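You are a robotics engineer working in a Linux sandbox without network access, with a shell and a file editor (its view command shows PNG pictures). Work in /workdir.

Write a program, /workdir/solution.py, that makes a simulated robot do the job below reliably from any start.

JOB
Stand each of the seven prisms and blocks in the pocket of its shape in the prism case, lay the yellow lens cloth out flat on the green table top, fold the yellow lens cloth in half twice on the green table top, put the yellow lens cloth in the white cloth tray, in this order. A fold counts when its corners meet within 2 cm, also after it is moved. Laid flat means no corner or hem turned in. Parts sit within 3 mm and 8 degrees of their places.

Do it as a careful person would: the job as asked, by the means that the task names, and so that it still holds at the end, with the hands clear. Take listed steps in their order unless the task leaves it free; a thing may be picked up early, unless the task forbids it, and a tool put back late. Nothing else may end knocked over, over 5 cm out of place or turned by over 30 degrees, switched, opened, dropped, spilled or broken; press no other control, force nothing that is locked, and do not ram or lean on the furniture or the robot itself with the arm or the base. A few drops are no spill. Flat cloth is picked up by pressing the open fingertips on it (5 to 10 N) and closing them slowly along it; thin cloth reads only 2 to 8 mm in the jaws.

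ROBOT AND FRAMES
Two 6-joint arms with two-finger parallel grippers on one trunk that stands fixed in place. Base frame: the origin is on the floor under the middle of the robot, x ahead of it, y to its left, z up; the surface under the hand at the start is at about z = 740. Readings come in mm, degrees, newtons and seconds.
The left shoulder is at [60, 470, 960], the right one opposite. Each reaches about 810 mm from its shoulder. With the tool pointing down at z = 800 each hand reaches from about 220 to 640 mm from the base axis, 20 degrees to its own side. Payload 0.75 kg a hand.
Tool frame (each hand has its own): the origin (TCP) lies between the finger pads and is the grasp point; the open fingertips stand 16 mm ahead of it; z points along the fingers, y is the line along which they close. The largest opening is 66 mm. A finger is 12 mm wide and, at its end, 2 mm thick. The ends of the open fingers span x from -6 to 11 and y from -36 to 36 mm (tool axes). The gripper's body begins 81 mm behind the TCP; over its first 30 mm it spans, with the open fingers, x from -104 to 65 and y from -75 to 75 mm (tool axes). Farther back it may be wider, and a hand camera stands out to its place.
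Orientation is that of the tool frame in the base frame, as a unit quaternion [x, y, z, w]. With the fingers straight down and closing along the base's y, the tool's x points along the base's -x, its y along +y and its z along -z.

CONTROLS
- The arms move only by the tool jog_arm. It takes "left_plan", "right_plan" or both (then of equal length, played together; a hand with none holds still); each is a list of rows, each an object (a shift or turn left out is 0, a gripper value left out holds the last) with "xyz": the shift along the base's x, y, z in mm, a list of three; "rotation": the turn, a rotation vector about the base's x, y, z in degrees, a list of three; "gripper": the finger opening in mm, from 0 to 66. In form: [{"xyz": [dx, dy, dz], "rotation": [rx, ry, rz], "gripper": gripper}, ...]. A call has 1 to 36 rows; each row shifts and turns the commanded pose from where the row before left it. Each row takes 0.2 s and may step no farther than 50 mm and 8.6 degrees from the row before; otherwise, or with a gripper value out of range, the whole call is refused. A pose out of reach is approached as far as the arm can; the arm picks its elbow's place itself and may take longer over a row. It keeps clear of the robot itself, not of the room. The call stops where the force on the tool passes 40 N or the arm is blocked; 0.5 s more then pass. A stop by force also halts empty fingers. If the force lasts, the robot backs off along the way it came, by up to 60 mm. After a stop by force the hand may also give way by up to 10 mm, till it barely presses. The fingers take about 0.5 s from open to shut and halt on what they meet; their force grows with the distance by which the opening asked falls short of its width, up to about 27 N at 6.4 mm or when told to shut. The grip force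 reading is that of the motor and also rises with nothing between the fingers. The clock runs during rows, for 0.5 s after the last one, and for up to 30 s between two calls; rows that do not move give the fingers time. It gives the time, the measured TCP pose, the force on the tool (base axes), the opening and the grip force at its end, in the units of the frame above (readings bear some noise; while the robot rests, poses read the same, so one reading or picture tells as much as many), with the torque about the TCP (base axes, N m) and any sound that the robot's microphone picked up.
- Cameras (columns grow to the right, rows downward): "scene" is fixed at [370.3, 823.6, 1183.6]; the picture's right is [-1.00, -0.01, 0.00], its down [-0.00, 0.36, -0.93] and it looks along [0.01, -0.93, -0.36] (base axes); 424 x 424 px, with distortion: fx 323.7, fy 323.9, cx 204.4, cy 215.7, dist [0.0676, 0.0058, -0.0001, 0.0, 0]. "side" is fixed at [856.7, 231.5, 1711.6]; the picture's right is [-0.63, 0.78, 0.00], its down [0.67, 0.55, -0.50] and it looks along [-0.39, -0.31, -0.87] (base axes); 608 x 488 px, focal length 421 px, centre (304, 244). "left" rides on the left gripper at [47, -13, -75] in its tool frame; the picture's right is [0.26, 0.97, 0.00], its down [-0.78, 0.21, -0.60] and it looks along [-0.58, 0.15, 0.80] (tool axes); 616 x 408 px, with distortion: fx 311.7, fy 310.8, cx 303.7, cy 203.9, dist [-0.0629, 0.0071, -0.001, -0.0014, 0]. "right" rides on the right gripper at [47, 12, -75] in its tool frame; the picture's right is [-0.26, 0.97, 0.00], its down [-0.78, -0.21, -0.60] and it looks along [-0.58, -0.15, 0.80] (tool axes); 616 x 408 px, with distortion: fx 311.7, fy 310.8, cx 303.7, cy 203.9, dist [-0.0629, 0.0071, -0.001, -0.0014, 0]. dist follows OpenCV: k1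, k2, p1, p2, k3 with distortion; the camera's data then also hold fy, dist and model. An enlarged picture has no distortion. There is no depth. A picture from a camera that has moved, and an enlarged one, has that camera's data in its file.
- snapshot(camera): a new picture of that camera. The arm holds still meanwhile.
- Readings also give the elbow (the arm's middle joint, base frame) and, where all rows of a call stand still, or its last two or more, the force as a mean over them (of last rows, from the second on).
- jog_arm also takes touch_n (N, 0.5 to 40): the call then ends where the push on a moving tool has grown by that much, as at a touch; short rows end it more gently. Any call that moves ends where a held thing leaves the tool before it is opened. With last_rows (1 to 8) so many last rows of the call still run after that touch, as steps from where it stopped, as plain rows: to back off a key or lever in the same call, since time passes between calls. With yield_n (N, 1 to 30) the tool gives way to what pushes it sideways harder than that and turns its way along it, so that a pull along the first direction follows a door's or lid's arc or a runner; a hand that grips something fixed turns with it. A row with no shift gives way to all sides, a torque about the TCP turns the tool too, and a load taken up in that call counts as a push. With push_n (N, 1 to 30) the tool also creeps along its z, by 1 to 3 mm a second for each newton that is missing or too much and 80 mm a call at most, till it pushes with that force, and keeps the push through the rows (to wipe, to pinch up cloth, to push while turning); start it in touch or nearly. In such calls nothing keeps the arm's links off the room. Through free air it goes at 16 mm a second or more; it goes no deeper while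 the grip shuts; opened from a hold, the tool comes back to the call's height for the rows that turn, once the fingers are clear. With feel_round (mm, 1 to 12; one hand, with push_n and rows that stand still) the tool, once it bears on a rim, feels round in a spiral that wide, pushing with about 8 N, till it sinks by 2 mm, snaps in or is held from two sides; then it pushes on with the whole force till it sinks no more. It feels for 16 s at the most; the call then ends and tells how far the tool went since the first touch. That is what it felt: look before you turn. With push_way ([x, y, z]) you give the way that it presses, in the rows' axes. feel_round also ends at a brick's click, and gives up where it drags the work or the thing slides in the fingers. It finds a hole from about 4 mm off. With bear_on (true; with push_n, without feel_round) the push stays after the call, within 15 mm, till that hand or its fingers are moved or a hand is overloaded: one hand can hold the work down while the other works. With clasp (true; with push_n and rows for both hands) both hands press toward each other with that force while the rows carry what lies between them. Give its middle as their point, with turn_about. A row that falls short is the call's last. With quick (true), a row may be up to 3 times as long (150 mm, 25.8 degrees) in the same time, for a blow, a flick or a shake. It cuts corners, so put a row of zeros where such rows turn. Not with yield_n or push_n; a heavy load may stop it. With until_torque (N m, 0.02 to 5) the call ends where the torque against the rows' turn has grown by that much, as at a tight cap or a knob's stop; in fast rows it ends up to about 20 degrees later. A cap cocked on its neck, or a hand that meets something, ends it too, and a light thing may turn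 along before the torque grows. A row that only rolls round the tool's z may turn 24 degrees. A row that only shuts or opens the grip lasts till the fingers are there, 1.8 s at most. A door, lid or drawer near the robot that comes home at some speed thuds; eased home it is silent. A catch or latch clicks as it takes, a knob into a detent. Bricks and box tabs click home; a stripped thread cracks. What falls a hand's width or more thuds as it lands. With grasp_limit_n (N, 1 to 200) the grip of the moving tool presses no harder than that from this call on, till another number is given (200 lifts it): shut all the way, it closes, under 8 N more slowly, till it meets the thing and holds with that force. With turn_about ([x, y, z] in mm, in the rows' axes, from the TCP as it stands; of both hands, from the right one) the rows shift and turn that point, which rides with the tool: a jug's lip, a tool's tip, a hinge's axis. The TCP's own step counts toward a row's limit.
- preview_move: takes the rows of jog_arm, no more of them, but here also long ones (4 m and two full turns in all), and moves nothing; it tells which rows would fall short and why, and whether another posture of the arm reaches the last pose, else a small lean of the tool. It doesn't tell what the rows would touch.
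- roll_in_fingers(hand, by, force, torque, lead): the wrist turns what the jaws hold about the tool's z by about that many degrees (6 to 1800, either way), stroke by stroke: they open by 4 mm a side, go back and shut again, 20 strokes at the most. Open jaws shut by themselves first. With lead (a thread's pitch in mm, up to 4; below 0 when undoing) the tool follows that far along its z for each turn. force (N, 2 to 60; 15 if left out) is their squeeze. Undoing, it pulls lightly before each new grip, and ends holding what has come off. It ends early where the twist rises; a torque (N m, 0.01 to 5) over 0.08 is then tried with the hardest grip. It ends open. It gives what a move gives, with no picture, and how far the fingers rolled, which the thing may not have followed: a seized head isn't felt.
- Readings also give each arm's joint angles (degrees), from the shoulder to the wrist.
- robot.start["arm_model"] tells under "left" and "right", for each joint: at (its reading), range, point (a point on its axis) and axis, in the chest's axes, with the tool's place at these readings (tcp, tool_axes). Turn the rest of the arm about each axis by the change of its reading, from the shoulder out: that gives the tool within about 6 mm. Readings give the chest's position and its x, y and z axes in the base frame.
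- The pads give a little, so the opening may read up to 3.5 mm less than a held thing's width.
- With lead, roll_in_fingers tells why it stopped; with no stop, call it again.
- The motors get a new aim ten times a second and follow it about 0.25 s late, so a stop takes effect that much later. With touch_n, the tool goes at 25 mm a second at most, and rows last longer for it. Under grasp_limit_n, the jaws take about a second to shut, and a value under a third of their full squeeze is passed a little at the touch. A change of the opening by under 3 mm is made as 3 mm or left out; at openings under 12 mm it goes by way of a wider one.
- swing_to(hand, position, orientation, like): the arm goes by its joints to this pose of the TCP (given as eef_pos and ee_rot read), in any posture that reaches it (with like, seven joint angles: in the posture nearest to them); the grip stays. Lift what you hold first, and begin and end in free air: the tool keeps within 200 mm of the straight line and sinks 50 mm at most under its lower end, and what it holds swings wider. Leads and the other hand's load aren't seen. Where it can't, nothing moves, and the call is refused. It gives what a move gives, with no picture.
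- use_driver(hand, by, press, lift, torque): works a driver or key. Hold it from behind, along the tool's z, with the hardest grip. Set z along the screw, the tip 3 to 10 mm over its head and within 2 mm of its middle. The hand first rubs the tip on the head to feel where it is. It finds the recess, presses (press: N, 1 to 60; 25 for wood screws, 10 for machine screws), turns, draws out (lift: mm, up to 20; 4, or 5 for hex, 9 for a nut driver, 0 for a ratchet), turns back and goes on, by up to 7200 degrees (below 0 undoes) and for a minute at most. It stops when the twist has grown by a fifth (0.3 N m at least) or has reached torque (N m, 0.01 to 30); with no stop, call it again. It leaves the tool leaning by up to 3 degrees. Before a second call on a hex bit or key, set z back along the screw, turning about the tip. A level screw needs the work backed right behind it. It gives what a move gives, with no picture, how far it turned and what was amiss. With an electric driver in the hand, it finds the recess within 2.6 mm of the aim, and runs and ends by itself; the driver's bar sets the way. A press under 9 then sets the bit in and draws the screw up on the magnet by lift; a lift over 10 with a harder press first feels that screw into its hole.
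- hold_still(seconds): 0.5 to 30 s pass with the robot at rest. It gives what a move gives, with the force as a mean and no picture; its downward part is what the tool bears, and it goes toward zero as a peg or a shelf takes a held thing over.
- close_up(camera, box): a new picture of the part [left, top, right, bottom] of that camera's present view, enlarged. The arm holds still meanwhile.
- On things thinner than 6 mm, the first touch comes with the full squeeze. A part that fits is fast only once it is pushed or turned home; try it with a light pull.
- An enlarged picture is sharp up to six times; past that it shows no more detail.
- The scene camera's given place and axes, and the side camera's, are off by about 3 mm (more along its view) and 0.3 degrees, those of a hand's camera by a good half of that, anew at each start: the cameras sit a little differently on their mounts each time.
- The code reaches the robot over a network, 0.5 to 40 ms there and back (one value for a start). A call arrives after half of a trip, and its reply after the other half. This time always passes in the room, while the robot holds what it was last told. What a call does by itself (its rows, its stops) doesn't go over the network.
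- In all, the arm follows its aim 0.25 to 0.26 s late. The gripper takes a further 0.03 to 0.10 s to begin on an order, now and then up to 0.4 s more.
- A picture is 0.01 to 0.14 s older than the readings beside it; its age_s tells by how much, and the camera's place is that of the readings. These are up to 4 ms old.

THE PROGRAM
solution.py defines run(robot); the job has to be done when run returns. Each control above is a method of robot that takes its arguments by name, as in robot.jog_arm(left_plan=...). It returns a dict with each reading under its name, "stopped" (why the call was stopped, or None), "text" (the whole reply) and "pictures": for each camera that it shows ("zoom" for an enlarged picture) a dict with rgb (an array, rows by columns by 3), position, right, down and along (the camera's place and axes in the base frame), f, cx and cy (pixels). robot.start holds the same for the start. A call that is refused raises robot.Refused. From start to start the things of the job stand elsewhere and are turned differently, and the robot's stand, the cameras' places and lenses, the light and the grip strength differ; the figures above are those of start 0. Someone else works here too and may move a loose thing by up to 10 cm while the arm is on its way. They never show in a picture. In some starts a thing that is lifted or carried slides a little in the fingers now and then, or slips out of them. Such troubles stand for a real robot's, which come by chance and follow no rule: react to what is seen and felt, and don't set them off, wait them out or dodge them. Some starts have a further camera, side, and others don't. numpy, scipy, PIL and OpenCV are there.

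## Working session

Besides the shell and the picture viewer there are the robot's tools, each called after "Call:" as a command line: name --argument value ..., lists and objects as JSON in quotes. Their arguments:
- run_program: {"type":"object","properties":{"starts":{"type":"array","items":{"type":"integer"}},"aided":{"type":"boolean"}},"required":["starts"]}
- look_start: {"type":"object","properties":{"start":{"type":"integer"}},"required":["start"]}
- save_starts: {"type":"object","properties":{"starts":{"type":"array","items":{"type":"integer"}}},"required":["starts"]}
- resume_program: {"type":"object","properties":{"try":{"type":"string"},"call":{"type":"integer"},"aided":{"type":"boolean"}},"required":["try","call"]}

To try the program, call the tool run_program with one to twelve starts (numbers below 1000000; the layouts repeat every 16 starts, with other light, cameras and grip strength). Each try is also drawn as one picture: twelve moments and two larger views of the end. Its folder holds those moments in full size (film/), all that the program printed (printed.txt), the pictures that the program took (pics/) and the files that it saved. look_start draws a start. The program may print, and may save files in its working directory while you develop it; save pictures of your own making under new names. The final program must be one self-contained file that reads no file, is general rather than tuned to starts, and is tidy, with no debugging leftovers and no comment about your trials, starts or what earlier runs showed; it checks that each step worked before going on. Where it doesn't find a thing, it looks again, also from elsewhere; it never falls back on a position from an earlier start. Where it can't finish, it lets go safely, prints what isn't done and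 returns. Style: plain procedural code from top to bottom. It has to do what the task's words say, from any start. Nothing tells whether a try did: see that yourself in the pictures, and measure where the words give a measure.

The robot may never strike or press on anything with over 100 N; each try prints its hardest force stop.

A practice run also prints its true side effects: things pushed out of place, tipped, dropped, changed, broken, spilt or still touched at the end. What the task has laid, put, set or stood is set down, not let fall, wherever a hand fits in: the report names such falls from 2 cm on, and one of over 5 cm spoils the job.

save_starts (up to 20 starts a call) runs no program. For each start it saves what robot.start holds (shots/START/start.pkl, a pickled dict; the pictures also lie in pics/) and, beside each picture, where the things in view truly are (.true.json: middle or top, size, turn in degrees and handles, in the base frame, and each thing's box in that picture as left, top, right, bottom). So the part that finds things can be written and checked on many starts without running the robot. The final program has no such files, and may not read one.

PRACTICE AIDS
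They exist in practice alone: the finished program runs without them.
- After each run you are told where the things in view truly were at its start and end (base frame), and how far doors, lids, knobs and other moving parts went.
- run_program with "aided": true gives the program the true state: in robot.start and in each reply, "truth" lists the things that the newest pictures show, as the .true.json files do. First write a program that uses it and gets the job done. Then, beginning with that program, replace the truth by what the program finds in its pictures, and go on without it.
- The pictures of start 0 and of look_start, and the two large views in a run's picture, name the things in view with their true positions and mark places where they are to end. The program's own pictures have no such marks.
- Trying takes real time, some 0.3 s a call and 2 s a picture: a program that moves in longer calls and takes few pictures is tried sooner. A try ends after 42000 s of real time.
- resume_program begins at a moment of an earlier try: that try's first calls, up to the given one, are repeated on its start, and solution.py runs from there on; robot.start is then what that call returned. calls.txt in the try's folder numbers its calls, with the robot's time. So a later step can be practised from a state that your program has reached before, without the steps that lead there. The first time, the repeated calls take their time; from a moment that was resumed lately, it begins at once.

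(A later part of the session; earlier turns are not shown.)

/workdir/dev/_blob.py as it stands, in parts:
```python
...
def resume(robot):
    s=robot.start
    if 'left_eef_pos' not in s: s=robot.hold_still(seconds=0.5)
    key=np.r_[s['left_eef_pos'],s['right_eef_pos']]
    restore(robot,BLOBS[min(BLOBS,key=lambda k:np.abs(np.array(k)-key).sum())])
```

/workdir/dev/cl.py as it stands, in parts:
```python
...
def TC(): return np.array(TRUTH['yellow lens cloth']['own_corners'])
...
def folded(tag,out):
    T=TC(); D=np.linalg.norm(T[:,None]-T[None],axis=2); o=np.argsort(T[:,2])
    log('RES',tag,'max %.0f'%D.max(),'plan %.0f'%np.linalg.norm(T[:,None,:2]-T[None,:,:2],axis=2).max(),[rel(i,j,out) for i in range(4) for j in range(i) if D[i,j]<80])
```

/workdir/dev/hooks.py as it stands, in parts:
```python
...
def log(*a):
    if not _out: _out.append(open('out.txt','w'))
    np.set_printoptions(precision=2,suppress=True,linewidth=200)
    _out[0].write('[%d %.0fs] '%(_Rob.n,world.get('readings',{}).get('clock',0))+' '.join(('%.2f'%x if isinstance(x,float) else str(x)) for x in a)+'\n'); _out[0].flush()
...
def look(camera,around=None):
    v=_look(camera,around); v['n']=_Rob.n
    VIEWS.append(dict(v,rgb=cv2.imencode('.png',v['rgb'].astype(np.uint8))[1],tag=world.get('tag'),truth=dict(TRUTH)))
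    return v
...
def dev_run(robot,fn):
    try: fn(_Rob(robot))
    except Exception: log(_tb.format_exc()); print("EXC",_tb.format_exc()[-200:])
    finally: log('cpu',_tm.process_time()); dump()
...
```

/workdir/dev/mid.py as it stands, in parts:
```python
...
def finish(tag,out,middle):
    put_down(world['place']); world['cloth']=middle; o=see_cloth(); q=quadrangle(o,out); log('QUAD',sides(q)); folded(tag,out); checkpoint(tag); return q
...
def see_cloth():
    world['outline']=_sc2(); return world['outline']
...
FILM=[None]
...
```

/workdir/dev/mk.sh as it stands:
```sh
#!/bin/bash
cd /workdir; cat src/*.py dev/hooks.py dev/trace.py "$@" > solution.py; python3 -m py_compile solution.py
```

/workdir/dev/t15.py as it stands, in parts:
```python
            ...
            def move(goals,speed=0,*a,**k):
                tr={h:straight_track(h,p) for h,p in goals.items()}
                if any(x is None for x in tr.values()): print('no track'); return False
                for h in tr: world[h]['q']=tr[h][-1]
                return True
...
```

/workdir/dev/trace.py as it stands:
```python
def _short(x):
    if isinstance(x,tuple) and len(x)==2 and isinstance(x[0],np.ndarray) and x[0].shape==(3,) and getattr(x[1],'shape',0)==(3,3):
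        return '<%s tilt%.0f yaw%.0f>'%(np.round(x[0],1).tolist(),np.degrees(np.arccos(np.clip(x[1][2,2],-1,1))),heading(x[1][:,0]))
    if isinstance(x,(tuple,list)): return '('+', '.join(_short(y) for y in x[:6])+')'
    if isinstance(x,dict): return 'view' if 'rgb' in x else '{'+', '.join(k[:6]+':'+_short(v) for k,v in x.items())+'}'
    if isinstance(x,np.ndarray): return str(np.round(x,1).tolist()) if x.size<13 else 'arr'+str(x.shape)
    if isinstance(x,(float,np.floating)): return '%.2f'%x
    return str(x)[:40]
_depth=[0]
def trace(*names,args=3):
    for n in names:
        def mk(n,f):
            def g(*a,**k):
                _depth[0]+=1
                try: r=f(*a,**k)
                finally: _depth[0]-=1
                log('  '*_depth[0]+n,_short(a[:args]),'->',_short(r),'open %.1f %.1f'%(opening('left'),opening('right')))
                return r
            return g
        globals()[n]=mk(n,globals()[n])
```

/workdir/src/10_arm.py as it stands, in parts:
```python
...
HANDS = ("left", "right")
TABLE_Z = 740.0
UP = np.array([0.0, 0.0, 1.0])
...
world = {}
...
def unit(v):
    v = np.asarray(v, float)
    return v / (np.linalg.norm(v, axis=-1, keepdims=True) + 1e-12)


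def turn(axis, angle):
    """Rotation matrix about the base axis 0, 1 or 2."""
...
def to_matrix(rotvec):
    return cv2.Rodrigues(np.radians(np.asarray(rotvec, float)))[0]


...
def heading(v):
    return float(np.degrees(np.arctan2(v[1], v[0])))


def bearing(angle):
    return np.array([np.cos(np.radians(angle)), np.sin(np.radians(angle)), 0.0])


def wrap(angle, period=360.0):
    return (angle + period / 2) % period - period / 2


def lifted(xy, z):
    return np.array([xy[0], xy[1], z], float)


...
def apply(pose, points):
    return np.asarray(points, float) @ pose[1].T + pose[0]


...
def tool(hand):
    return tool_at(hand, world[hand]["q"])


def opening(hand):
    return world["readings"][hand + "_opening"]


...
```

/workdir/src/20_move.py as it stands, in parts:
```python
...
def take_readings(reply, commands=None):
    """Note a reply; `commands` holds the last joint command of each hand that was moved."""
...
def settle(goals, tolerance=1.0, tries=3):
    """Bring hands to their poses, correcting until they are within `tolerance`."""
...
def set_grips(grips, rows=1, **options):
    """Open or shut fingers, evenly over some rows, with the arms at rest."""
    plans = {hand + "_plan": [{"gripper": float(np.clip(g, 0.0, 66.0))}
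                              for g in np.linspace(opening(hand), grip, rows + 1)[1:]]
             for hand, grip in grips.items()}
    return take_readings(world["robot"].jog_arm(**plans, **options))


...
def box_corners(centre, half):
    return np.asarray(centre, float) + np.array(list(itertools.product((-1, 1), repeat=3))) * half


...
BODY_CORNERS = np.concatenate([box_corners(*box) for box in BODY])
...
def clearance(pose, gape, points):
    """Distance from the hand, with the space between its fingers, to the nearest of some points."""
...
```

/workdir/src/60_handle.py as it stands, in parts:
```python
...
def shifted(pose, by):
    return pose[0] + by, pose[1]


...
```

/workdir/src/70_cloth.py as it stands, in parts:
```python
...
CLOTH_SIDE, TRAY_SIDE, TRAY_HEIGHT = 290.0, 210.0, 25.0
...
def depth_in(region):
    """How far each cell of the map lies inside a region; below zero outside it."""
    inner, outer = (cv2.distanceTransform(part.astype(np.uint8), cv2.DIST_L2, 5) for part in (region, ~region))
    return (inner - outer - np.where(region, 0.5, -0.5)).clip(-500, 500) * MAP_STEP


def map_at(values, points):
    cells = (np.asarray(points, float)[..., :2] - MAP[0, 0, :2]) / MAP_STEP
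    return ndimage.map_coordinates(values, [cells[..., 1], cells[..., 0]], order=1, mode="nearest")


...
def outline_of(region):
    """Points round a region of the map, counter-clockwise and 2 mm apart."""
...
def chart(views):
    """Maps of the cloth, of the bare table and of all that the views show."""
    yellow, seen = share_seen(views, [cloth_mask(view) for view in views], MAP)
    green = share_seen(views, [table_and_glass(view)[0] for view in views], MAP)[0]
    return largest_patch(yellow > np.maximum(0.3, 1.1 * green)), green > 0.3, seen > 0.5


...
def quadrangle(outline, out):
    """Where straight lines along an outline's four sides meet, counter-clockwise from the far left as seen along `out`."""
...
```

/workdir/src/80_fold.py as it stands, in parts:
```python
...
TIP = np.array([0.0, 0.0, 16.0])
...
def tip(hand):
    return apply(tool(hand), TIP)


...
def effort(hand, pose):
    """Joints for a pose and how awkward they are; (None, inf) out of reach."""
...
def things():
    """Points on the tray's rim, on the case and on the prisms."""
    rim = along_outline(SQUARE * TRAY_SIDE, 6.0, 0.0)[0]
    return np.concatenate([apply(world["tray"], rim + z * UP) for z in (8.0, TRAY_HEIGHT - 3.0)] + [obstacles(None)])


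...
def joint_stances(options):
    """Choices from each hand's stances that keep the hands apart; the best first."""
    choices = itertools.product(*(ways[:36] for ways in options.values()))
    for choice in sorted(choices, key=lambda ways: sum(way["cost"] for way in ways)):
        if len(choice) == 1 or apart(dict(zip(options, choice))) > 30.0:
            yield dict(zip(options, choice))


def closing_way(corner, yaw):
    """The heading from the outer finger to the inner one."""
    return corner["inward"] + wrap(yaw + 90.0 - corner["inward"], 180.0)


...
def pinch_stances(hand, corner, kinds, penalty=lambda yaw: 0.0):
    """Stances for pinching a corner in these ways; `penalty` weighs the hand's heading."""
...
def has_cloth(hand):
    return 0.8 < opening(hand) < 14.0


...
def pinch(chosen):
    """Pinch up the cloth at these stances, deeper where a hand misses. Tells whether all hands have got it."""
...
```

```bash
cd /workdir; sed -n '/^def pinch_stances/,/^def has_cloth/p' src/80_fold.py; cat dev/e44.py dev/blobs.py dev/top2.py dev/fl.py dev/lg.sh; tail -c 600 dev/_blob.py; grep -n "PINCH" runs/047*/out.txt | head -20; cat src/30_see.py | sed -n '/^def look/,/^def /p'
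```

```text
def pinch_stances(hand, corner, kinds, penalty=lambda yaw: 0.0):
    """Stances for pinching a corner in these ways; `penalty` weighs the hand's heading."""
    found = []
    for kind in kinds:
        gape, depth, roll = CLOTH_PINCHES[kind][0]
        spread = [90] if kind == "pleat" else [0] if corner.get("square") else range(-45, 46, 15)
        options = [(pinch_point(corner, depth), yaw, lean, 0.1 * abs(off) + penalty(yaw))
                   for off, side, lean in itertools.product(spread, (-90, 90), (-30, -15, 0, 15, 30, 40, 47))
                   for yaw in [wrap(corner["inward"] + off + side)]]
        for way in stances(hand, options, gape)[:45]:
            way.update(kind=kind, corner=corner, hover=hover_joints(hand, way))
            way["cost"] += effort(hand, pinch_pose(way, -6.0, roll))[1] - effort(hand, way["pose"])[1]
            found += [way] * bool(way["hover"] is not None and way["cost"] < np.inf)
    return sorted(found, key=lambda way: way["cost"])


def has_cloth(hand):
def main(robot):
    resume(robot); ex,ey=np.eye(3)[:2]; q=quadrangle(see_cloth(),0.)
    FILM[0]=box_corners([420,20,810],[175,50,70])
    if not take(dict(left=on_side(q,0),right=on_side(q,2)),dict(left='pleat',right='pleat')): return
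    film('pinched'); top=top_ids(180.,ey); log('top',top)
    end=np.array([425.,-95,740])
    if not lay_filmed(end,ey,180.,140.,1.,(2,7,9,11)): return
    q=finish('fold1',0.,end+70*ey); film('fold1')
    true_drag(('right','left'),ex,ey,top,8.); q=finish('drag',0.,end+70*ey); film('drag')
    a,b=on_side(q,0),on_side(q,2); a['at']=a['at']-7*bearing(a['inward'])[:2]; a['fixed']=True
    global sharpened
    sharpened=lambda c,v:c
    if not take(dict(left=a,right=b),dict(left='pleat',right='pleat')): return
    probe('pinched',HANDS); film('pinched2'); end=lifted(q.mean(0),TABLE_Z)-50*ex
    if not lay_filmed(end,ex,90.,140.,1.,(1,2,7,9,11)): return
    q=finish('fold2',0.,end+70*ex); film('fold2')
    spine_carry(['right'],1,np.array([380.,-60,740]),ex,'carry1'); film('carry1')
def run(robot): dev_run(robot,main)
# blobs.py ckpt run... : several checkpoints, told apart by clock and pose
import sys,pickle,zlib,base64
B={}
for r in sys.argv[2:]:
    c=pickle.load(open(f'/workdir/runs/{r}/log.pkl','rb'))['ckpt'][sys.argv[1]]; w=pickle.loads(c[1])['readings']
    B[tuple(map(float,list(w['left_eef_pos'])+list(w['right_eef_pos'])))]=base64.b64encode(zlib.compress(pickle.dumps(c))).decode(); print(r,'call',c[0])
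open('/workdir/dev/_blob.py','w').write('BLOBS=%r\n'%B+'''
def resume(robot):
    s=robot.start
    if 'left_eef_pos' not in s: s=robot.hold_still(seconds=0.5)
    key=np.r_[s['left_eef_pos'],s['right_eef_pos']]
    restore(robot,BLOBS[min(BLOBS,key=lambda k:np.abs(np.array(k)-key).sum())])
''')
# top2.py cols width ckpt,ckpt run... : top-down crops of the watch before each checkpoint
exec(open('/workdir/dev/off.py').read())
cols,w,names=int(sys.argv[1]),int(sys.argv[2]),sys.argv[3].split(','); ims=[]; H=int(__import__('os').environ.get('H',200)); st=2*H/w
for run in sys.argv[4:]:
    L=load(run); groups=[]
    for v in L['views']:
        if v['tag']=='watch':
            if groups and v['n']<=groups[-1][-1]['n']+2: groups[-1].append(v)
            else: groups.append([v])
    for nm in names:
        if nm not in L['ckpt']: ims.append(np.zeros((w,w,3),np.uint8)); continue
        g=[g for g in groups if g[-1]['n']<=L['ckpt'][nm][0]][-1]
        vs=[dec(v) for v in g]; cloth=chart(vs)[0]; P=MAP[cloth][:,:2]; c=(P.min(0)+P.max(0))/2
        G=grid_on(c-H,c+H-.01,st,741.5); acc=0; ws=0
        for v in vs[::-1]:
            px=project(v,G); wt=sample(~finger_mask(v),px)[...,None]*(1 if v is vs[-1] else .01); acc=acc+wt*sample(v['rgb'],px); ws=ws+wt
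        im=acc/np.maximum(ws,1e-6); m=im.mean(); im=np.ascontiguousarray(((im-m)*1.4+135).clip(0,255).astype(np.uint8).transpose(1,0,2)[::-1,::-1])
        px=lambda p:(int((c[1]+H-p[1])/st),int((c[0]+H-p[0])/st))
        T=g[-1]['truth'].get('yellow lens cloth')
        if T:
            for k,p in enumerate(T['own_corners']): cv2.circle(im,px(p),2,(255,0,0),-1); cv2.putText(im,str(k),(px(p)[0]+6,px(p)[1]),0,.5,(200,0,0),1)
        cv2.putText(im,'%s %s'%(run[9:],nm),(3,16),0,.5,(0,0,0),1); ims.append(im)
show(ims,cols,w)
# fl.py run cols width [crop y0 y1 fractions]: film frames
exec(open('/workdir/dev/off.py').read())
L=load(sys.argv[1]); ims=[]; a,b=(float(sys.argv[4]),float(sys.argv[5])) if len(sys.argv)>5 else (0,1)
for v in L['views']:
    if str(v['tag']).startswith('film:') and (len(sys.argv)<7 or int(sys.argv[6])<=v['n']<=int(sys.argv[7])):
        d=dec(v); im=d['rgb']; im=np.ascontiguousarray((im*170/np.percentile(im,85)).clip(0,255).astype(np.uint8))
        for k,p in enumerate(v['truth']['yellow lens cloth']['own_corners']):
            u=project(d,np.array(p,float))
            if np.abs(u).max()<3000: cv2.circle(im,(int(u[0]),int(u[1])),2,(255,0,0),-1)
        im=np.ascontiguousarray(im[int(a*len(im)):int(b*len(im))]); cv2.putText(im,'%d %s'%(v['n'],v['tag'][5:]),(3,20),0,.7,(255,0,255),2); ims.append(im)
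show(ims,int(sys.argv[2]),int(sys.argv[3]))
#!/bin/bash
cd /workdir; for r in "$@"; do echo "== $r"; grep -vE "inspect|CHECK|stretch|SEE|pinch \(\)|cpu" runs/$r/out.txt | cut -c1-230 | sed -E 's/\.0+\b//g; s/np.float64//g; s/; the commanded pose.*//; s/\], \[/|/g'; done
4uZQE6+B1PCfx3bknAbvj07L8jwxyaou+Njc5X3aUSTBeqLNt/LLm2AlBNrbl3Uz6vb34t/AL468786BgqsXy1EQm/60BjYVxOashpnEwvGhrfU0Ekj9MPDWmz/kEe8VZkqFhB6j8jtm+tw5kcEcXrfwMdjG68k1n3u+bhlchoxRsFcddWzP+r3sLdl/Vd/lrjxnD/rX9yVF1RA/TyZRe78U+zmIvQdwGAjv2XsFfxLw0IEP3hHOlzquy4dTu+6+fQk29fEwGs+51b0TITvpvhO+n0ykzB9nmKdvy+VGBqd0+zeuQR46tXTQ3fHp95suv+Ccop5GozXkfE6O+BtSf1eXppbpf57nND8P/vF0i4='}

def resume(robot):
    s=robot.start
    if 'left_eef_pos' not in s: s=robot.hold_still(seconds=0.5)
    key=np.r_[s['left_eef_pos'],s['right_eef_pos']]
    restore(robot,BLOBS[min(BLOBS,key=lambda k:np.abs(np.array(k)-key).sum())])
3:[97 181s] PINCH l pleat 13 off -90 lean 0 ang 180 k1 d134 z0 new open 1.90
4:[97 181s] PINCH r pleat 13 off -90 lean 0 ang 180 k0 d139 z0 new open 1.90
40:[142 249s] PINCH l pleat 13 off -90 lean 15 ang 180 k1 d137 z0 new open 2.90
41:[142 249s] PINCH r pleat 13 off -90 lean -30 ang 180 k0 d171 z0 new open 1.90
64:[173 290s] PINCH r spine 13 off 0 lean 0 ang 180 k1 d111 z-1 new open 3.10
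def look(camera, around=None):
    """Take a picture, enlarged on the points `around` if any are given."""
    whole, box = bare_view(camera), None
    if around is not None:
        size, pixels = np.array(whole["rgb"].shape[1::-1]), project(whole, around)
        low, high = np.clip(pixels.min(axis=0), 0, size), np.clip(pixels.max(axis=0), 0, size)
        half = size * max(((high - low) / size).max(), 1 / 6) / 2
        middle = np.clip((low + high) / 2, half, size - half)
        if half[0] < 0.42 * size[0]:
            box = [int(round(v)) for v in np.r_[middle - half, middle + half]]
    if box is None:
        view = as_view(world["robot"].snapshot(camera=camera)["pictures"][camera])
    else:
        view = as_view(world["robot"].close_up(camera=camera, box=box)["pictures"]["zoom"])
    view["camera"] = camera
    if camera in HANDS:
        view.update(pose=whole["pose"], q=world[camera]["q"].copy(), opening=opening(camera))
    return view


def grid_on(low, high, step, z):
```

```bash
cd /workdir; cat > dev/lr.py <<'EOF'
def tilted(point, R):
    """The pose that puts the lower part of the fingertips on a point."""
    return point + UP * 6.0 * abs(R[2, 0]) - R @ TIP, R

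def holding_stances(hand, point, R, last):
    ways, points = [], things()
    points = points[np.abs(points - point).max(axis=1) < 190.0]
    outward = heading(point - world[hand]["shoulder"])
    care = np.interp(point[2] - TABLE_Z, (20.0, 200.0), (0.35, 0.12))
    for twist, lean, roll in itertools.product((0, -12, 12, -25, 25, -40, 40), (-30, -15, 0, 10, 20, 30, 45, 60), (0, -20, 20)):
        pose = tilted(point, to_matrix(-lean * bearing(outward + 90.0) + roll * bearing(outward)) @ turn(2, twist) @ R)
        cost = 0.5 * abs(twist) + care * np.hypot(lean, roll)
        q, awkward = effort(hand, pose)
        if q is not None and apply(pose, BODY_CORNERS)[:, 2].min() > TABLE_Z + 12.0 and pose[1][2, 2] < np.interp(point[2] - TABLE_Z, (10, 120), (-0.66, -0.1)):
            room = clearance(pose, 0.0, points)
            if room > 4.0:
                cost += 0.6 * awkward + 3.0 * max(0.0, 14.0 - room) + 0.08 * np.abs(q - last)[3:].sum()
                ways.append({"cost": cost, "gape": 0.0, "pose": pose, "q": q, "dev": (twist, lean, roll)})
    return sorted(ways, key=lambda way: way["cost"])

def convey(ways, spins, speed=25.0):
    poses, last, devs = {hand: [] for hand in ways}, {hand: {"q": world[hand]["q"]} for hand in ways}, []
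    for k, spin in enumerate(spins):
        last = next(joint_stances({hand: holding_stances(hand, way[k], turn(2, spin) @ world[hand]["hold"], last[hand]["q"]) for hand, way in ways.items()}), None)
        if last is None:
            log('NO WAY', k, {h: w[k].round() for h, w in ways.items()}); return False
        devs.append([w['dev'] for w in last.values()])
        for hand, way in last.items():
            poses[hand].append(way["pose"])
    log('devs', str(devs).replace(' ', ''))
    return all(has_cloth(hand) for hand in ways) and move(poses, speed) and all(has_cloth(hand) for hand in ways)

def note_holds(hands):
    for hand in hands:
        world[hand]["hold"], world[hand]["pin"] = tool(hand)[1], lifted(tip(hand), TABLE_Z)

def placed(middle, spin, slack=0.0):
    """tips for the pins' middle at a point, turned by spin"""
    hands = [h for h in HANDS if has_cloth(h)]; pins = np.array([world[h]["pin"] for h in hands]); arms = pins - pins.mean(0)
    return {h: middle + turn(2, spin) @ (a - slack / 2 * unit(a)) for h, a in zip(hands, arms)}

def convey_bar(steps, speed=25.0, slack=2.0):
    tips = [placed(m, s, slack) for m, s in steps]
    return convey({h: [t[h] for t in tips] for h in tips[0]}, [s for _, s in steps], speed)

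def corner_near(view, corner, radius=60.0):
    cloth, _, seen = chart([view])
    outline = outline_of(cloth) if cloth.any() else np.zeros((0, 2))
    outline = outline[(np.linalg.norm(outline - corner["at"], axis=1) < radius) & (map_at(depth_in(seen), outline) > 3.0)]
    if len(outline) < 8:
        return None
    return outline[(outline @ bearing(corner["inward"])[:2]).argmin()]

def unpinch(hands, spin, press=4.0, wide=None):
    plans = {}
    for hand in hands:
        way = world[hand]["stance"]; gape = wide or way["gape"]; rows = 6
        inner = tool(hand)[1][:, 1] * np.sign(tool(hand)[1][:, 1] @ bearing(closing_way(way["corner"], way["yaw"]) + spin))
        step = -unit(lifted(inner, 0.0)) * (gape - opening(hand)) / rows / 2
        plans[hand + "_plan"] = [{}] * 2 + [{"gripper": float(g), "xyz": step.tolist()} for g in np.linspace(opening(hand), gape, rows + 1)[1:]] + [{}]
    take_readings(world["robot"].jog_arm(push_n=press, push_way=[0, 0, -1], **plans))

def rel_tips(tag):
    T = TC(); log('  tips', tag, {h[0]: (tip(h).round().astype(int).tolist(), opening(h), [(k, (T[k] - tip(h)).round().astype(int).tolist()) for k in range(4) if np.linalg.norm(T[k] - tip(h)) < 70]) for h in HANDS})

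def shots(tag, cams=HANDS):
    world['tag'] = 'film:' + tag; v = {c: look(c, FILM[0] if c == 'scene' else None) for c in cams}; world['tag'] = None; rel_tips(tag); return v

def lay_reverse(corners, kinds, end, out, exact=None, length=CLOTH_SIDE):
    """corners: held ones. They come to lie round `end`, with the cloth along `out` from there."""
    inward = heading(sum(bearing(c["inward"]) for c in corners.values())); spin = wrap(heading(out) - inward)
    options = {h: pinch_stances(h, corners[h], [kinds[h]], lambda yaw: 0.5 * abs(wrap(yaw + 90 - corners[h]["inward"], 180))) for h in HANDS}
    chosen = next(joint_stances(options), None)
    if chosen is None or not pinch(chosen): return False
    note_holds(HANDS); shots('pinched')
    held = {h: lifted(chosen[h]["corner"]["at"], TABLE_Z) for h in HANDS}; edge = sum(held.values()) / 2
    first = (world["left"]["pin"] + world["right"]["pin"]) / 2; inset = (first - edge) @ bearing(inward); hang = length - inset
    log('inset', inset, 'spin', spin, {h: (world[h]["pin"] - held[h]).round().tolist() for h in HANDS})
    way = [end + hang * (u * out + z * UP) + 7 * UP for u, z in ((-.25, 1.12), (-.17, 1.0), (.05, .86), (.3, .64), (.5, .45))]
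    top = lifted(end + 0.1 * hang * out, way[0][2])
    rise = [(lifted(first + t * (top - first), TABLE_Z + z * (top[2] - TABLE_Z)), t * spin) for t, z in ((0., .12), (.05, .4), (.2, .7), (.5, .92), (1., 1.))]
    if not convey_bar(rise + [(p, spin) for p in way]): return False
    for stage, path in enumerate((((.38, 100), (.2, 60)), ((.08, 28), (0., 10)))):
        views = shots('look%d' % stage, HANDS + ('scene',) * (stage == 0))
        if stage == 0: goals = {h: end + turn(2, spin) @ (held[h] - edge) for h in HANDS}
        found = {h: corner_near(views[h], dict(at=goals[h][:2], inward=corners[h]["inward"] + spin), (60., 25.)[stage]) for h in HANDS}
        log('goals', _short(goals), _short(found), TC().round().astype(int).tolist())
        goals = {h: goals[h] if found[h] is None else lifted(found[h], TABLE_Z) for h in HANDS}
        spin = wrap(heading(goals["left"] - goals["right"]) - heading(held["left"] - held["right"]))
        last = np.mean([goals[h] + turn(2, spin) @ (first - held[h]) for h in ([exact] if exact else HANDS)], axis=0)
        out = bearing(inward + spin)
        if not convey_bar([(last + u * hang * out + z * UP, spin) for u, z in path], 18.): return False
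    tips = placed(last, spin)
    settle({h: tilted(tips[h] + 6 * UP, tool(h)[1]) for h in HANDS}, 1.5, 2); shots('down')
    log('aim', _short(tips))
    unpinch(HANDS, spin); shots('open')
    move({h: [shifted(tool(h), 25.0 * UP - 25.0 * tool(h)[1][:, 2])] for h in HANDS}, 10.); shots('lifted')
    return True
def corner_of(q, k):
    return {"at": q[k], "inward": heading(unit(q[k - 1] - q[k]) + unit(q[(k + 1) % 4] - q[k])), "angle": 90.}
EOF
cat > dev/e45.py <<'EOF'
def main(robot):
    resume(robot); ex,ey=np.eye(3)[:2]; q=quadrangle(see_cloth(),0.); log(q,world['place'][0],world['tray'][0],world['case'][0])
    FILM[0]=box_corners([420,20,850],[175,50,110])
    mid=lifted(q.mean(0),TABLE_Z); end=mid+50*ex-40*ey
    r=lay_reverse(dict(left=corner_of(q,0),right=corner_of(q,3)),dict(left='nip',right='nip'),end,-ex)
    q=finish('fold1',0.,end-70*ex)
def run(robot): dev_run(robot,main)
EOF
dev/mk.sh dev/_blob.py dev/cl.py dev/mid.py dev/lr.py dev/e45.py
```

```text
(no output)
```

Call:
resume_program --try "042_start37" --call 86 --aided true

```text
start 37: the program ran to its end; ended at 199 s after 34 calls; force stops 0; side effects: optics tray was pushed out of place; picture: runs/048_start37/film.png
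truly, at the start (base frame, mm): prism case middle [575.0, 342.0, 749.0], turned 96.0 degrees; triangular prism middle [302.0, 299.0, 761.0], turned -60.0 degrees; half round block middle [307.0, 475.0, 761.0], turned -98.0 degrees; right angle prism middle [348.0, 543.0, 758.0], turned 105.0 degrees; oblong block middle [300.0, 366.0, 761.0], turned -161.0 degrees; round rod lens middle [375.0, 251.0, 753.0], turned -180.0 degrees; splitter cube middle [413.0, 430.0, 758.0], turned -81.0 degrees; trapezoid prism middle [366.0, 344.0, 761.0], turned -5.0 degrees; yellow lens cloth middle [595.0, -212.0, 760.0], its own corners [[570.0, -127.0, 741.0], [598.0, -208.0, 740.0], [661.0, -331.0, 741.0], [571.0, -242.0, 765.0]], 19% lying open; green table top top [635.0, 350.0, 740.0], turned -90.0 degrees; white cloth tray inside top [394.0, -195.0, 743.0], turned -98.0 degrees; black pad middle [335.0, 400.0, 743.0], turned -90.0 degrees; white cloth tray middle [394.0, -195.0, 752.0], turned -98.0 degrees
truly, at the end (base frame, mm): prism case middle [575.0, 342.0, 749.0], turned 96.0 degrees; triangular prism middle [302.0, 299.0, 761.0], turned -60.0 degrees; half round block middle [307.0, 475.0, 761.0], turned -98.0 degrees; right angle prism middle [348.0, 543.0, 758.0], turned 105.0 degrees; oblong block middle [300.0, 366.0, 761.0], turned -161.0 degrees; round rod lens middle [375.0, 251.0, 753.0], turned -180.0 degrees; splitter cube middle [413.0, 430.0, 758.0], turned -81.0 degrees; trapezoid prism middle [366.0, 344.0, 761.0], turned -5.0 degrees; yellow lens cloth middle [382.0, -23.0, 742.0], its own corners [[466.0, -168.0, 741.0], [449.0, 129.0, 741.0], [442.0, 115.0, 744.0], [450.0, -156.0, 752.0]], 51% lying open; green table top top [635.0,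 350.0, 740.0], turned -90.0 degrees; white cloth tray inside top [376.0, -301.0, 743.0], turned -99.0 degrees; white cloth tray middle [376.0, -301.0, 752.0], turned -99.0 degrees
```

```bash
cd /workdir; dev/lg.sh 048_start37; python3 dev/fl.py 048_start37 4 400
```

```text
== 048_start37
[89 164s] [[ 533.51  150.25]
 [ 246.93  136.78]
 [ 250.66 -146.92]
 [ 536.21 -140.71]] [400.   0. 740.] [ 370. -302.  743.] [567.88 339.59 757.  ]
[97 176s] PINCH l nip 9 off 0 lean 15 ang 90 k2 d11 z13 used open 1.90
[97 176s] PINCH r nip 9 off 0 lean 15 ang 90 k3 d15 z10 used open 1.50
[99 176s]   tips pinched {'l': ([529, 124, 743], 1.9, [(2, [5, 5, 10])]), 'r': ([522, -119, 740], 1.5, [(3, [10, 1, 17])])}
[99 176s] inset 5.91 spin -1.25 {'left': [-4, -19, 0], 'right': [-8, 16, 0]}
[99 176s] devs [[(0,0,0),(0,0,0)],[(0,0,0),(0,0,0)],[(0,0,0),(0,0,0)],[(0,0,0),(0,0,0)],[(0,0,0),(0,0,0)],[(0,20,0),(0,10,0)],[(0,10,0),(0,0,0)],[(0,0,0),(0,0,0)],[(0,0,0),(0,0,0)],[(0,0,0),(0,0,0)]]
[103 184s]   tips look0 {'l': ([298, 80, 866], 1.9, [(2, [5, 5, 10])]), 'r': ([282, -161, 866], 1.5, [(3, [10, 1, 14])])}
[103 184s] goals {left:[446, 98.9, 740], right:[437.6, -179.2, 740]} {left:[427.8, 104.5], right:[441.3, -179.5]} [[453, -182, 741|438, 110, 741|303, 85, 876|292, -160, 880]]
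[103 184s] devs [[(0,0,0),(0,-15,0)],[(0,0,0),(0,-15,0)]]
[106 187s]   tips look1 {'l': ([363, 76, 799], 1.9, [(2, [6, 5, 10])]), 'r': ([370, -167, 795], 1.5, [(3, [13, 4, 14])])}
[106 187s] goals {left:[427.8, 104.5, 740], right:[441.3, -179.5, 740]} {left:[424.9, 105.6], right:[432.6, -180.8]} [[456, -182, 741|436, 110, 741|369, 81, 809|383, -163, 809]]
[106 187s] devs [[(0,0,0),(0,-15,0)],[(0,0,0),(0,-15,0)]]
[111 191s]   tips down {'l': ([421, 84, 745], 1.9, [(1, [19, 28, -4]), (2, [6, 4, 10])]), 'r': ([424, -164, 744], 1.5, [(0, [35, -18, -3]), (3, [13, 3, 15])])}
[111 191s] aim {left:[422, 82.2, 740], right:[423.9, -161.3, 740]}
[114 194s]   tips open {'l': ([434, 88, 745], 32.3, [(1, [20, 33, -4]), (2, [13, 17, 2])]), 'r': ([435, -170, 739], 31.7, [(0, [25, -7, 2]), (3, [10, 6, 13])])}
[117 196s]   tips lifted {'l': ([425, 103, 770], 32.3, [(1, [24, 26, -29]), (2, [17, 12, -26])]), 'r': ([435, -176, 771], 31.9, [(0, [31, 8, -30]), (3, [15, 20, -19])])}
[120 199s] QUAD [143. 293. 142. 292.]
[120 199s] RES fold1 max 297 plan 297 ['2/1: -7 -14 +3', '3/0: -16 +12 +11']
```

View /workdir/v/a.png

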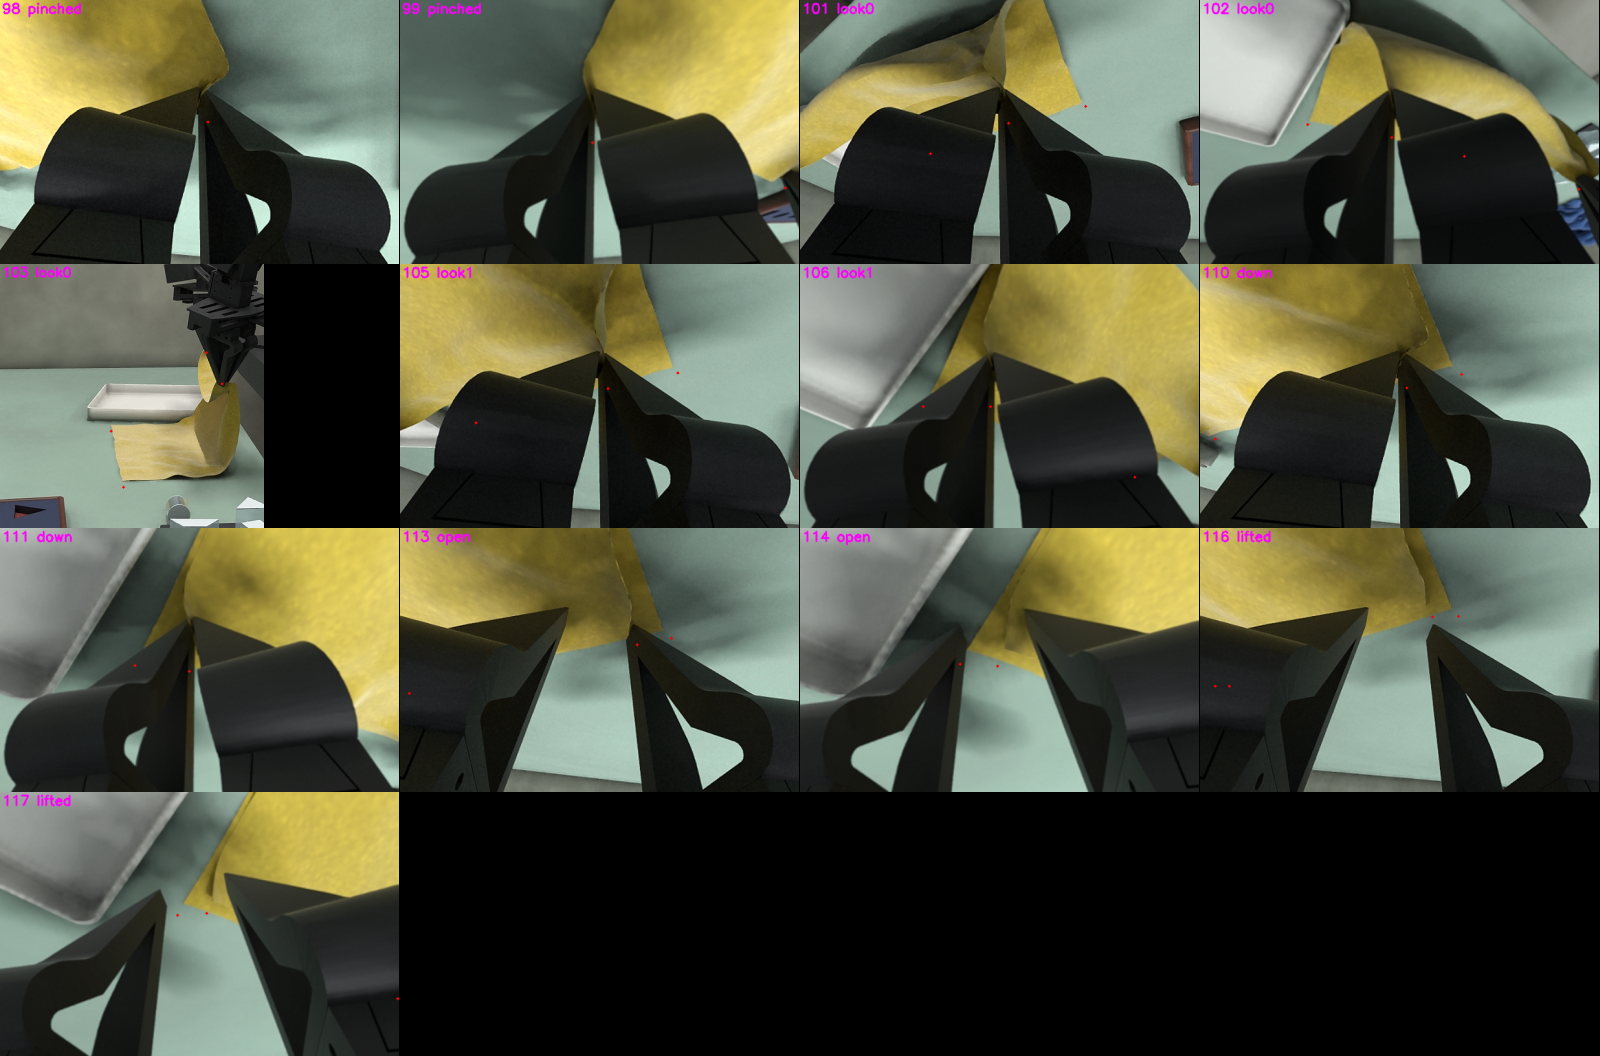

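```bash
cd /workdir; python3 - <<'EOF'
s=open('dev/lr.py').read()
a=s.index("def unpinch"); b=s.index("def rel_tips")
s=s[:a]+'''def outer_way(hand, spin):
    way, axis = world[hand]["stance"], tool(hand)[1][:, 1]
    return -unit(lifted(axis, 0.0)) * np.sign(axis @ bearing(closing_way(way["corner"], way["yaw"]) + spin))

def open_outward(outer, gape, **options):
    """Open the fingers so that the inner ones stay where they are."""
    plans, rows = {}, 6
    for hand, way in outer.items():
        step = way * (gape - opening(hand)) / rows / 2
        plans[hand + "_plan"] = [{}] * 3 * bool(options) + [{"gripper": float(g), "xyz": step.tolist()} for g in np.linspace(opening(hand), gape, rows + 1)[1:]] + [{}]
    take_readings(world["robot"].jog_arm(**plans, **options))

def rise(hands, height, grip=None):
    move({h: [shifted(tool(h), 0.3 * height * UP), shifted(tool(h), height * UP)] for h in hands}, 10.)

def smooth(spots, outer, gape=52., roll=3.):
    def poses(z):
        out = {}
        for h in spots:
            R = tool(h)[1]; level = to_matrix(-np.degrees(np.arcsin(R[2, 1])) * unit(np.cross(R[:, 1], UP))) @ R
            out[h] = tilted(spots[h] + z * UP, to_matrix(roll * np.cross(outer[h], UP)) @ level)
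        return out
    move({h: [p] for h, p in poses(24.).items()}, 10.); set_grips({h: 4. for h in spots}, 3)
    move({h: [p] for h, p in poses(8.).items()}, 8.); settle(poses(6.), 1.5, 2); move({h: [p] for h, p in poses(-1.).items()}, 4.)
    open_outward(outer, gape, push_n=4., push_way=[0, 0, -1]); shots('smoothed')
    rise(spots, 30.)

'''+s[b:]
a=s.index("    unpinch(HANDS, spin)"); b=s.index("def corner_of")
s=s[:a]+'''    outer = {h: outer_way(h, spin) for h in HANDS}
    open_outward(outer, 26.); rise(HANDS, 22.); shots('lifted'); folded('released', heading(out))
    if SMOOTH:
        smooth({h: tips[h] - 5. * outer[h] for h in HANDS}, outer); shots('after'); folded('smoothed', heading(out))
    return True
SMOOTH = True
'''+s[b:]
s=s.replace("slack=2.0","slack=0.0").replace("out = bearing(inward + spin)\n","out = bearing(inward + spin); last = last - 3. * out\n")
s=s.replace("HANDS + ('scene',) * (stage == 0)","HANDS").replace("shots('pinched')","shots('pinched', HANDS if kinds['left'] != 'nip' else ())")
open('dev/lr.py','w').write(s)
EOF
cat > dev/e45.py <<'EOF'
def main(robot):
    resume(robot); ex,ey=np.eye(3)[:2]; q=quadrangle(see_cloth(),0.); log(q.round().tolist(),world['place'][0],world['tray'][0],world['case'][0])
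    mid=lifted(q.mean(0),TABLE_Z); end=mid+80*ex+10*ey
    r=lay_reverse(dict(left=corner_of(q,0),right=corner_of(q,3)),dict(left='nip',right='nip'),end,-ex)
    q=finish('fold1',0.,end-70*ex)
    out=bearing(-120.); end=np.array([450.,50,740])
    r=lay_reverse(dict(left=corner_of(q,0),right=corner_of(q,1)),dict(left='scrape',right='scrape'),end,out,'left')
    q=finish('fold2',-120.,end+70*out)
def run(robot): dev_run(robot,main)
EOF
dev/mk.sh dev/_blob.py dev/cl.py dev/mid.py dev/lr.py dev/e45.py
```

```text
(no output)
```

Call:
resume_program --try "042_start37" --call 86 --aided true

```text
start 37: the program ran to its end; ended at 193 s after 23 calls; force stops 0; side effects: optics tray was pushed out of place; lens cloth is still touched; picture: runs/049_start37/film.png
truly, at the start (base frame, mm): prism case middle [575.0, 342.0, 749.0], turned 96.0 degrees; triangular prism middle [302.0, 299.0, 761.0], turned -60.0 degrees; half round block middle [307.0, 475.0, 761.0], turned -98.0 degrees; right angle prism middle [348.0, 543.0, 758.0], turned 105.0 degrees; oblong block middle [300.0, 366.0, 761.0], turned -161.0 degrees; round rod lens middle [375.0, 251.0, 753.0], turned -180.0 degrees; splitter cube middle [413.0, 430.0, 758.0], turned -81.0 degrees; trapezoid prism middle [366.0, 344.0, 761.0], turned -5.0 degrees; yellow lens cloth middle [595.0, -212.0, 760.0], its own corners [[570.0, -127.0, 741.0], [598.0, -208.0, 740.0], [661.0, -331.0, 741.0], [571.0, -242.0, 765.0]], 19% lying open; green table top top [635.0, 350.0, 740.0], turned -90.0 degrees; white cloth tray inside top [394.0, -195.0, 743.0], turned -98.0 degrees; black pad middle [335.0, 400.0, 743.0], turned -90.0 degrees; white cloth tray middle [394.0, -195.0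, 752.0], turned -98.0 degrees
truly, at the end (base frame, mm): prism case middle [575.0, 342.0, 749.0], turned 96.0 degrees; triangular prism middle [302.0, 299.0, 761.0], turned -60.0 degrees; half round block middle [307.0, 475.0, 761.0], turned -98.0 degrees; right angle prism middle [348.0, 543.0, 758.0], turned 105.0 degrees; oblong block middle [300.0, 366.0, 761.0], turned -161.0 degrees; round rod lens middle [375.0, 251.0, 753.0], turned -180.0 degrees; splitter cube middle [413.0, 430.0, 758.0], turned -81.0 degrees; trapezoid prism middle [366.0, 344.0, 761.0], turned -5.0 degrees; yellow lens cloth middle [414.0, 12.0, 742.0], its own corners [[495.0, -132.0, 741.0], [472.0, 161.0, 741.0], [475.0, 133.0, 764.0], [491.0, -118.0, 753.0]], 50% lying open; green table top top [635.0, 350.0, 740.0], turned -90.0 degrees; white cloth tray inside top [376.0, -301.0, 743.0], turned -99.0 degrees; white cloth tray middle [376.0, -301.0, 752.0], turned -99.0 degrees; black pad middle [335.0, 400.0, 743.0], turned -90.0 degrees
EXC n lay_reverse
    open_outward(outer, 26.); rise(HANDS, 22.); shots('lifted'); folded('released', heading(out))
                              ~~~~^^^^^^^^^^^^
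TypeError: 'list' object is not callable
```

```bash
cd /workdir; dev/lg.sh 049_start37 | cut -c1-260; python3 dev/fl.py 049_start37 6 300 0 .75
```

```text
== 049_start37
[89 164s] [[533, 152|247, 136|250, -146|536, -141]] [400.   0. 740.] [ 370. -302.  743.] [567.88 339.59 757.  ]
[97 176s] PINCH l nip 9 off 0 lean 15 ang 90 k2 d13 z13 used open 1.50
[97 176s] PINCH r nip 9 off 0 lean 15 ang 90 k3 d16 z10 used open 1.50
[97 176s]   tips pinched {'l': ([528, 121, 743], 1.5, [(2, [11, 0, 14])]), 'r': ([525, -121, 740], 1.5, [(3, [10, 2, 17])])}
[97 176s] inset 3.92 spin -1.37 {'left': [-3, -22, 0], 'right': [-5, 15, 0]}
[97 176s] devs [[(0,0,0),(0,0,0)],[(0,0,0),(0,0,0)],[(0,0,0),(0,0,0)],[(0,0,0),(0,0,0)],[(0,0,0),(0,0,0)],[(0,20,0),(0,20,0)],[(0,10,0),(0,10,0)],[(0,0,0),(0,0,0)],[(0,0,0),(0,0,0)],[(0,0,0),(0,0,0)]]
[100 184s]   tips look0 {'l': ([323, 134, 867], 1.5, [(2, [10, 0, 13])]), 'r': ([315, -107, 870], 1.5, [(3, [9, 1, 14])])}
[100 184s] goals {left:[475.5, 149.5, 740], right:[467.4, -128.8, 740]} {left:[464.6, 155.6], right:[471.1, -129.6]} [[483, -131, 741|475, 160, 741|333, 134, 880|324, -106, 884]]
[100 184s] devs [[(0,0,0),(0,0,0)],[(0,0,0),(0,0,0)]]
[103 186s]   tips look1 {'l': ([403, 128, 797], 1.5, [(2, [11, -1, 13])]), 'r': ([406, -116, 798], 1.5, [(3, [10, 2, 15])])}
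[103 186s] goals {left:[464.6, 155.6, 740], right:[471.1, -129.6, 740]} {left:[460.6, 155.7], right:[473.3, -131.5]} [[486, -132, 741|472, 160, 741|414, 127, 810|416, -114, 813]]
[103 186s] devs [[(0,0,0),(0,0,0)],[(0,0,0),(0,0,0)]]
[108 191s]   tips down {'l': ([463, 128, 747], 1.5, [(1, [8, 33, -6]), (2, [11, 0, 14])]), 'r': ([471, -113, 746], 1.5, [(0, [24, -19, -5]), (3, [10, 1, 16])])}
[108 191s] aim {left:[461.8, 128.8, 740], right:[470.8, -112.3, 740]}
[109 193s] Traceback (most recent call last):
  File "solution.py", line 2205, in dev_run
    try: fn(_Rob(robot))
         ~~^^^^^^^^^^^^^
  File "solution.py", line 2488, in main
    r=lay_reverse(dict(left=corner_of(q,0),right=corner_of(q,3)),dict(left='nip',right='nip'),end,-ex)
  File "solution.py", line 2478, in lay_reverse
    open_outward(outer, 26.); rise(HANDS, 22.); shots('lifted'); folded('released', heading(out))
                              ~~~~^^^^^^^^^^^^
TypeError: 'list' object is not callable
```

View /workdir/v/a.png

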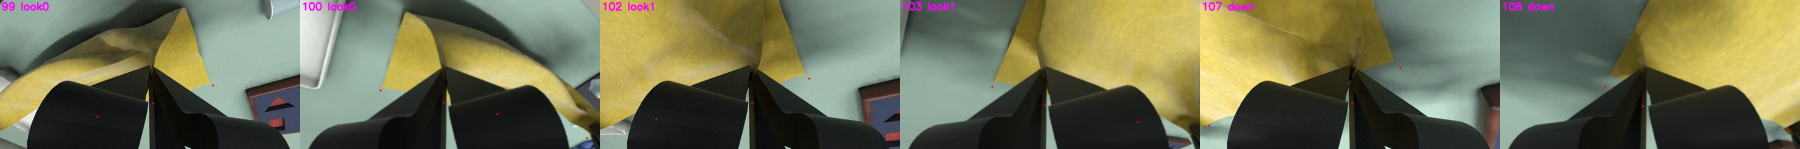

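```bash
cd /workdir; sed -i 's/def rise(/def lift_off(/; s/ rise(spots/ lift_off(spots/; s/ rise(HANDS/ lift_off(HANDS/' dev/lr.py; dev/mk.sh dev/_blob.py dev/cl.py dev/mid.py dev/lr.py dev/e45.py; grep -E "SEE|inspect" runs/049_start37/out.txt
```

```text
[89 164s] SEE area 0.92 [289. 284. 290. 293.] 7.07 ([[254, -148, 741], [255, 143, 741], [544, 146, 754], [546, -133, 751]], 0.97, 754.0)
[92 167s]  inspect {'l': ([533.0, 152.0], [531.0, 143.0], -43, 15, 1), 'r': ([536.0, -141.0], [530.0, -135.0], 46, 15, 1)}
```

Call:
resume_program --try "042_start37" --call 86 --aided true

```text
start 37: the program ran to its end; ended at 266 s after 96 calls; force stops 0; side effects: optics tray was pushed out of place; picture: runs/050_start37/film.png
truly, at the start (base frame, mm): prism case middle [575.0, 342.0, 749.0], turned 96.0 degrees; triangular prism middle [302.0, 299.0, 761.0], turned -60.0 degrees; half round block middle [307.0, 475.0, 761.0], turned -98.0 degrees; right angle prism middle [348.0, 543.0, 758.0], turned 105.0 degrees; oblong block middle [300.0, 366.0, 761.0], turned -161.0 degrees; round rod lens middle [375.0, 251.0, 753.0], turned -180.0 degrees; splitter cube middle [413.0, 430.0, 758.0], turned -81.0 degrees; trapezoid prism middle [366.0, 344.0, 761.0], turned -5.0 degrees; yellow lens cloth middle [595.0, -212.0, 760.0], its own corners [[570.0, -127.0, 741.0], [598.0, -208.0, 740.0], [661.0, -331.0, 741.0], [571.0, -242.0, 765.0]], 19% lying open; green table top top [635.0, 350.0, 740.0], turned -90.0 degrees; white cloth tray inside top [394.0, -195.0, 743.0], turned -98.0 degrees; black pad middle [335.0, 400.0, 743.0], turned -90.0 degrees; white cloth tray middle [394.0, -195.0, 752.0], turned -98.0 degrees
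truly, at the end (base frame, mm): prism case middle [575.0, 342.0, 749.0], turned 96.0 degrees; triangular prism middle [302.0, 299.0, 761.0], turned -60.0 degrees; half round block middle [307.0, 475.0, 761.0], turned -98.0 degrees; right angle prism middle [348.0, 543.0, 758.0], turned 105.0 degrees; oblong block middle [300.0, 366.0, 761.0], turned -161.0 degrees; round rod lens middle [375.0, 251.0, 753.0], turned -180.0 degrees; splitter cube middle [413.0, 430.0, 758.0], turned -81.0 degrees; trapezoid prism middle [366.0, 344.0, 761.0], turned -5.0 degrees; yellow lens cloth middle [420.0, 32.0, 746.0], its own corners [[462.0, 129.0, 754.0], [425.0, 23.0, 743.0], [526.0, 6.0, 749.0], [560.0, 8.0, 741.0]], 39% lying open; green table top top [635.0, 350.0, 740.0], turned -90.0 degrees; white cloth tray inside top [376.0, -301.0, 743.0], turned -99.0 degrees; black pad middle [335.0, 400.0, 743.0], turned -90.0 degrees; white cloth tray middle [376.0, -301.0, 752.0], turned -99.0 degrees
```

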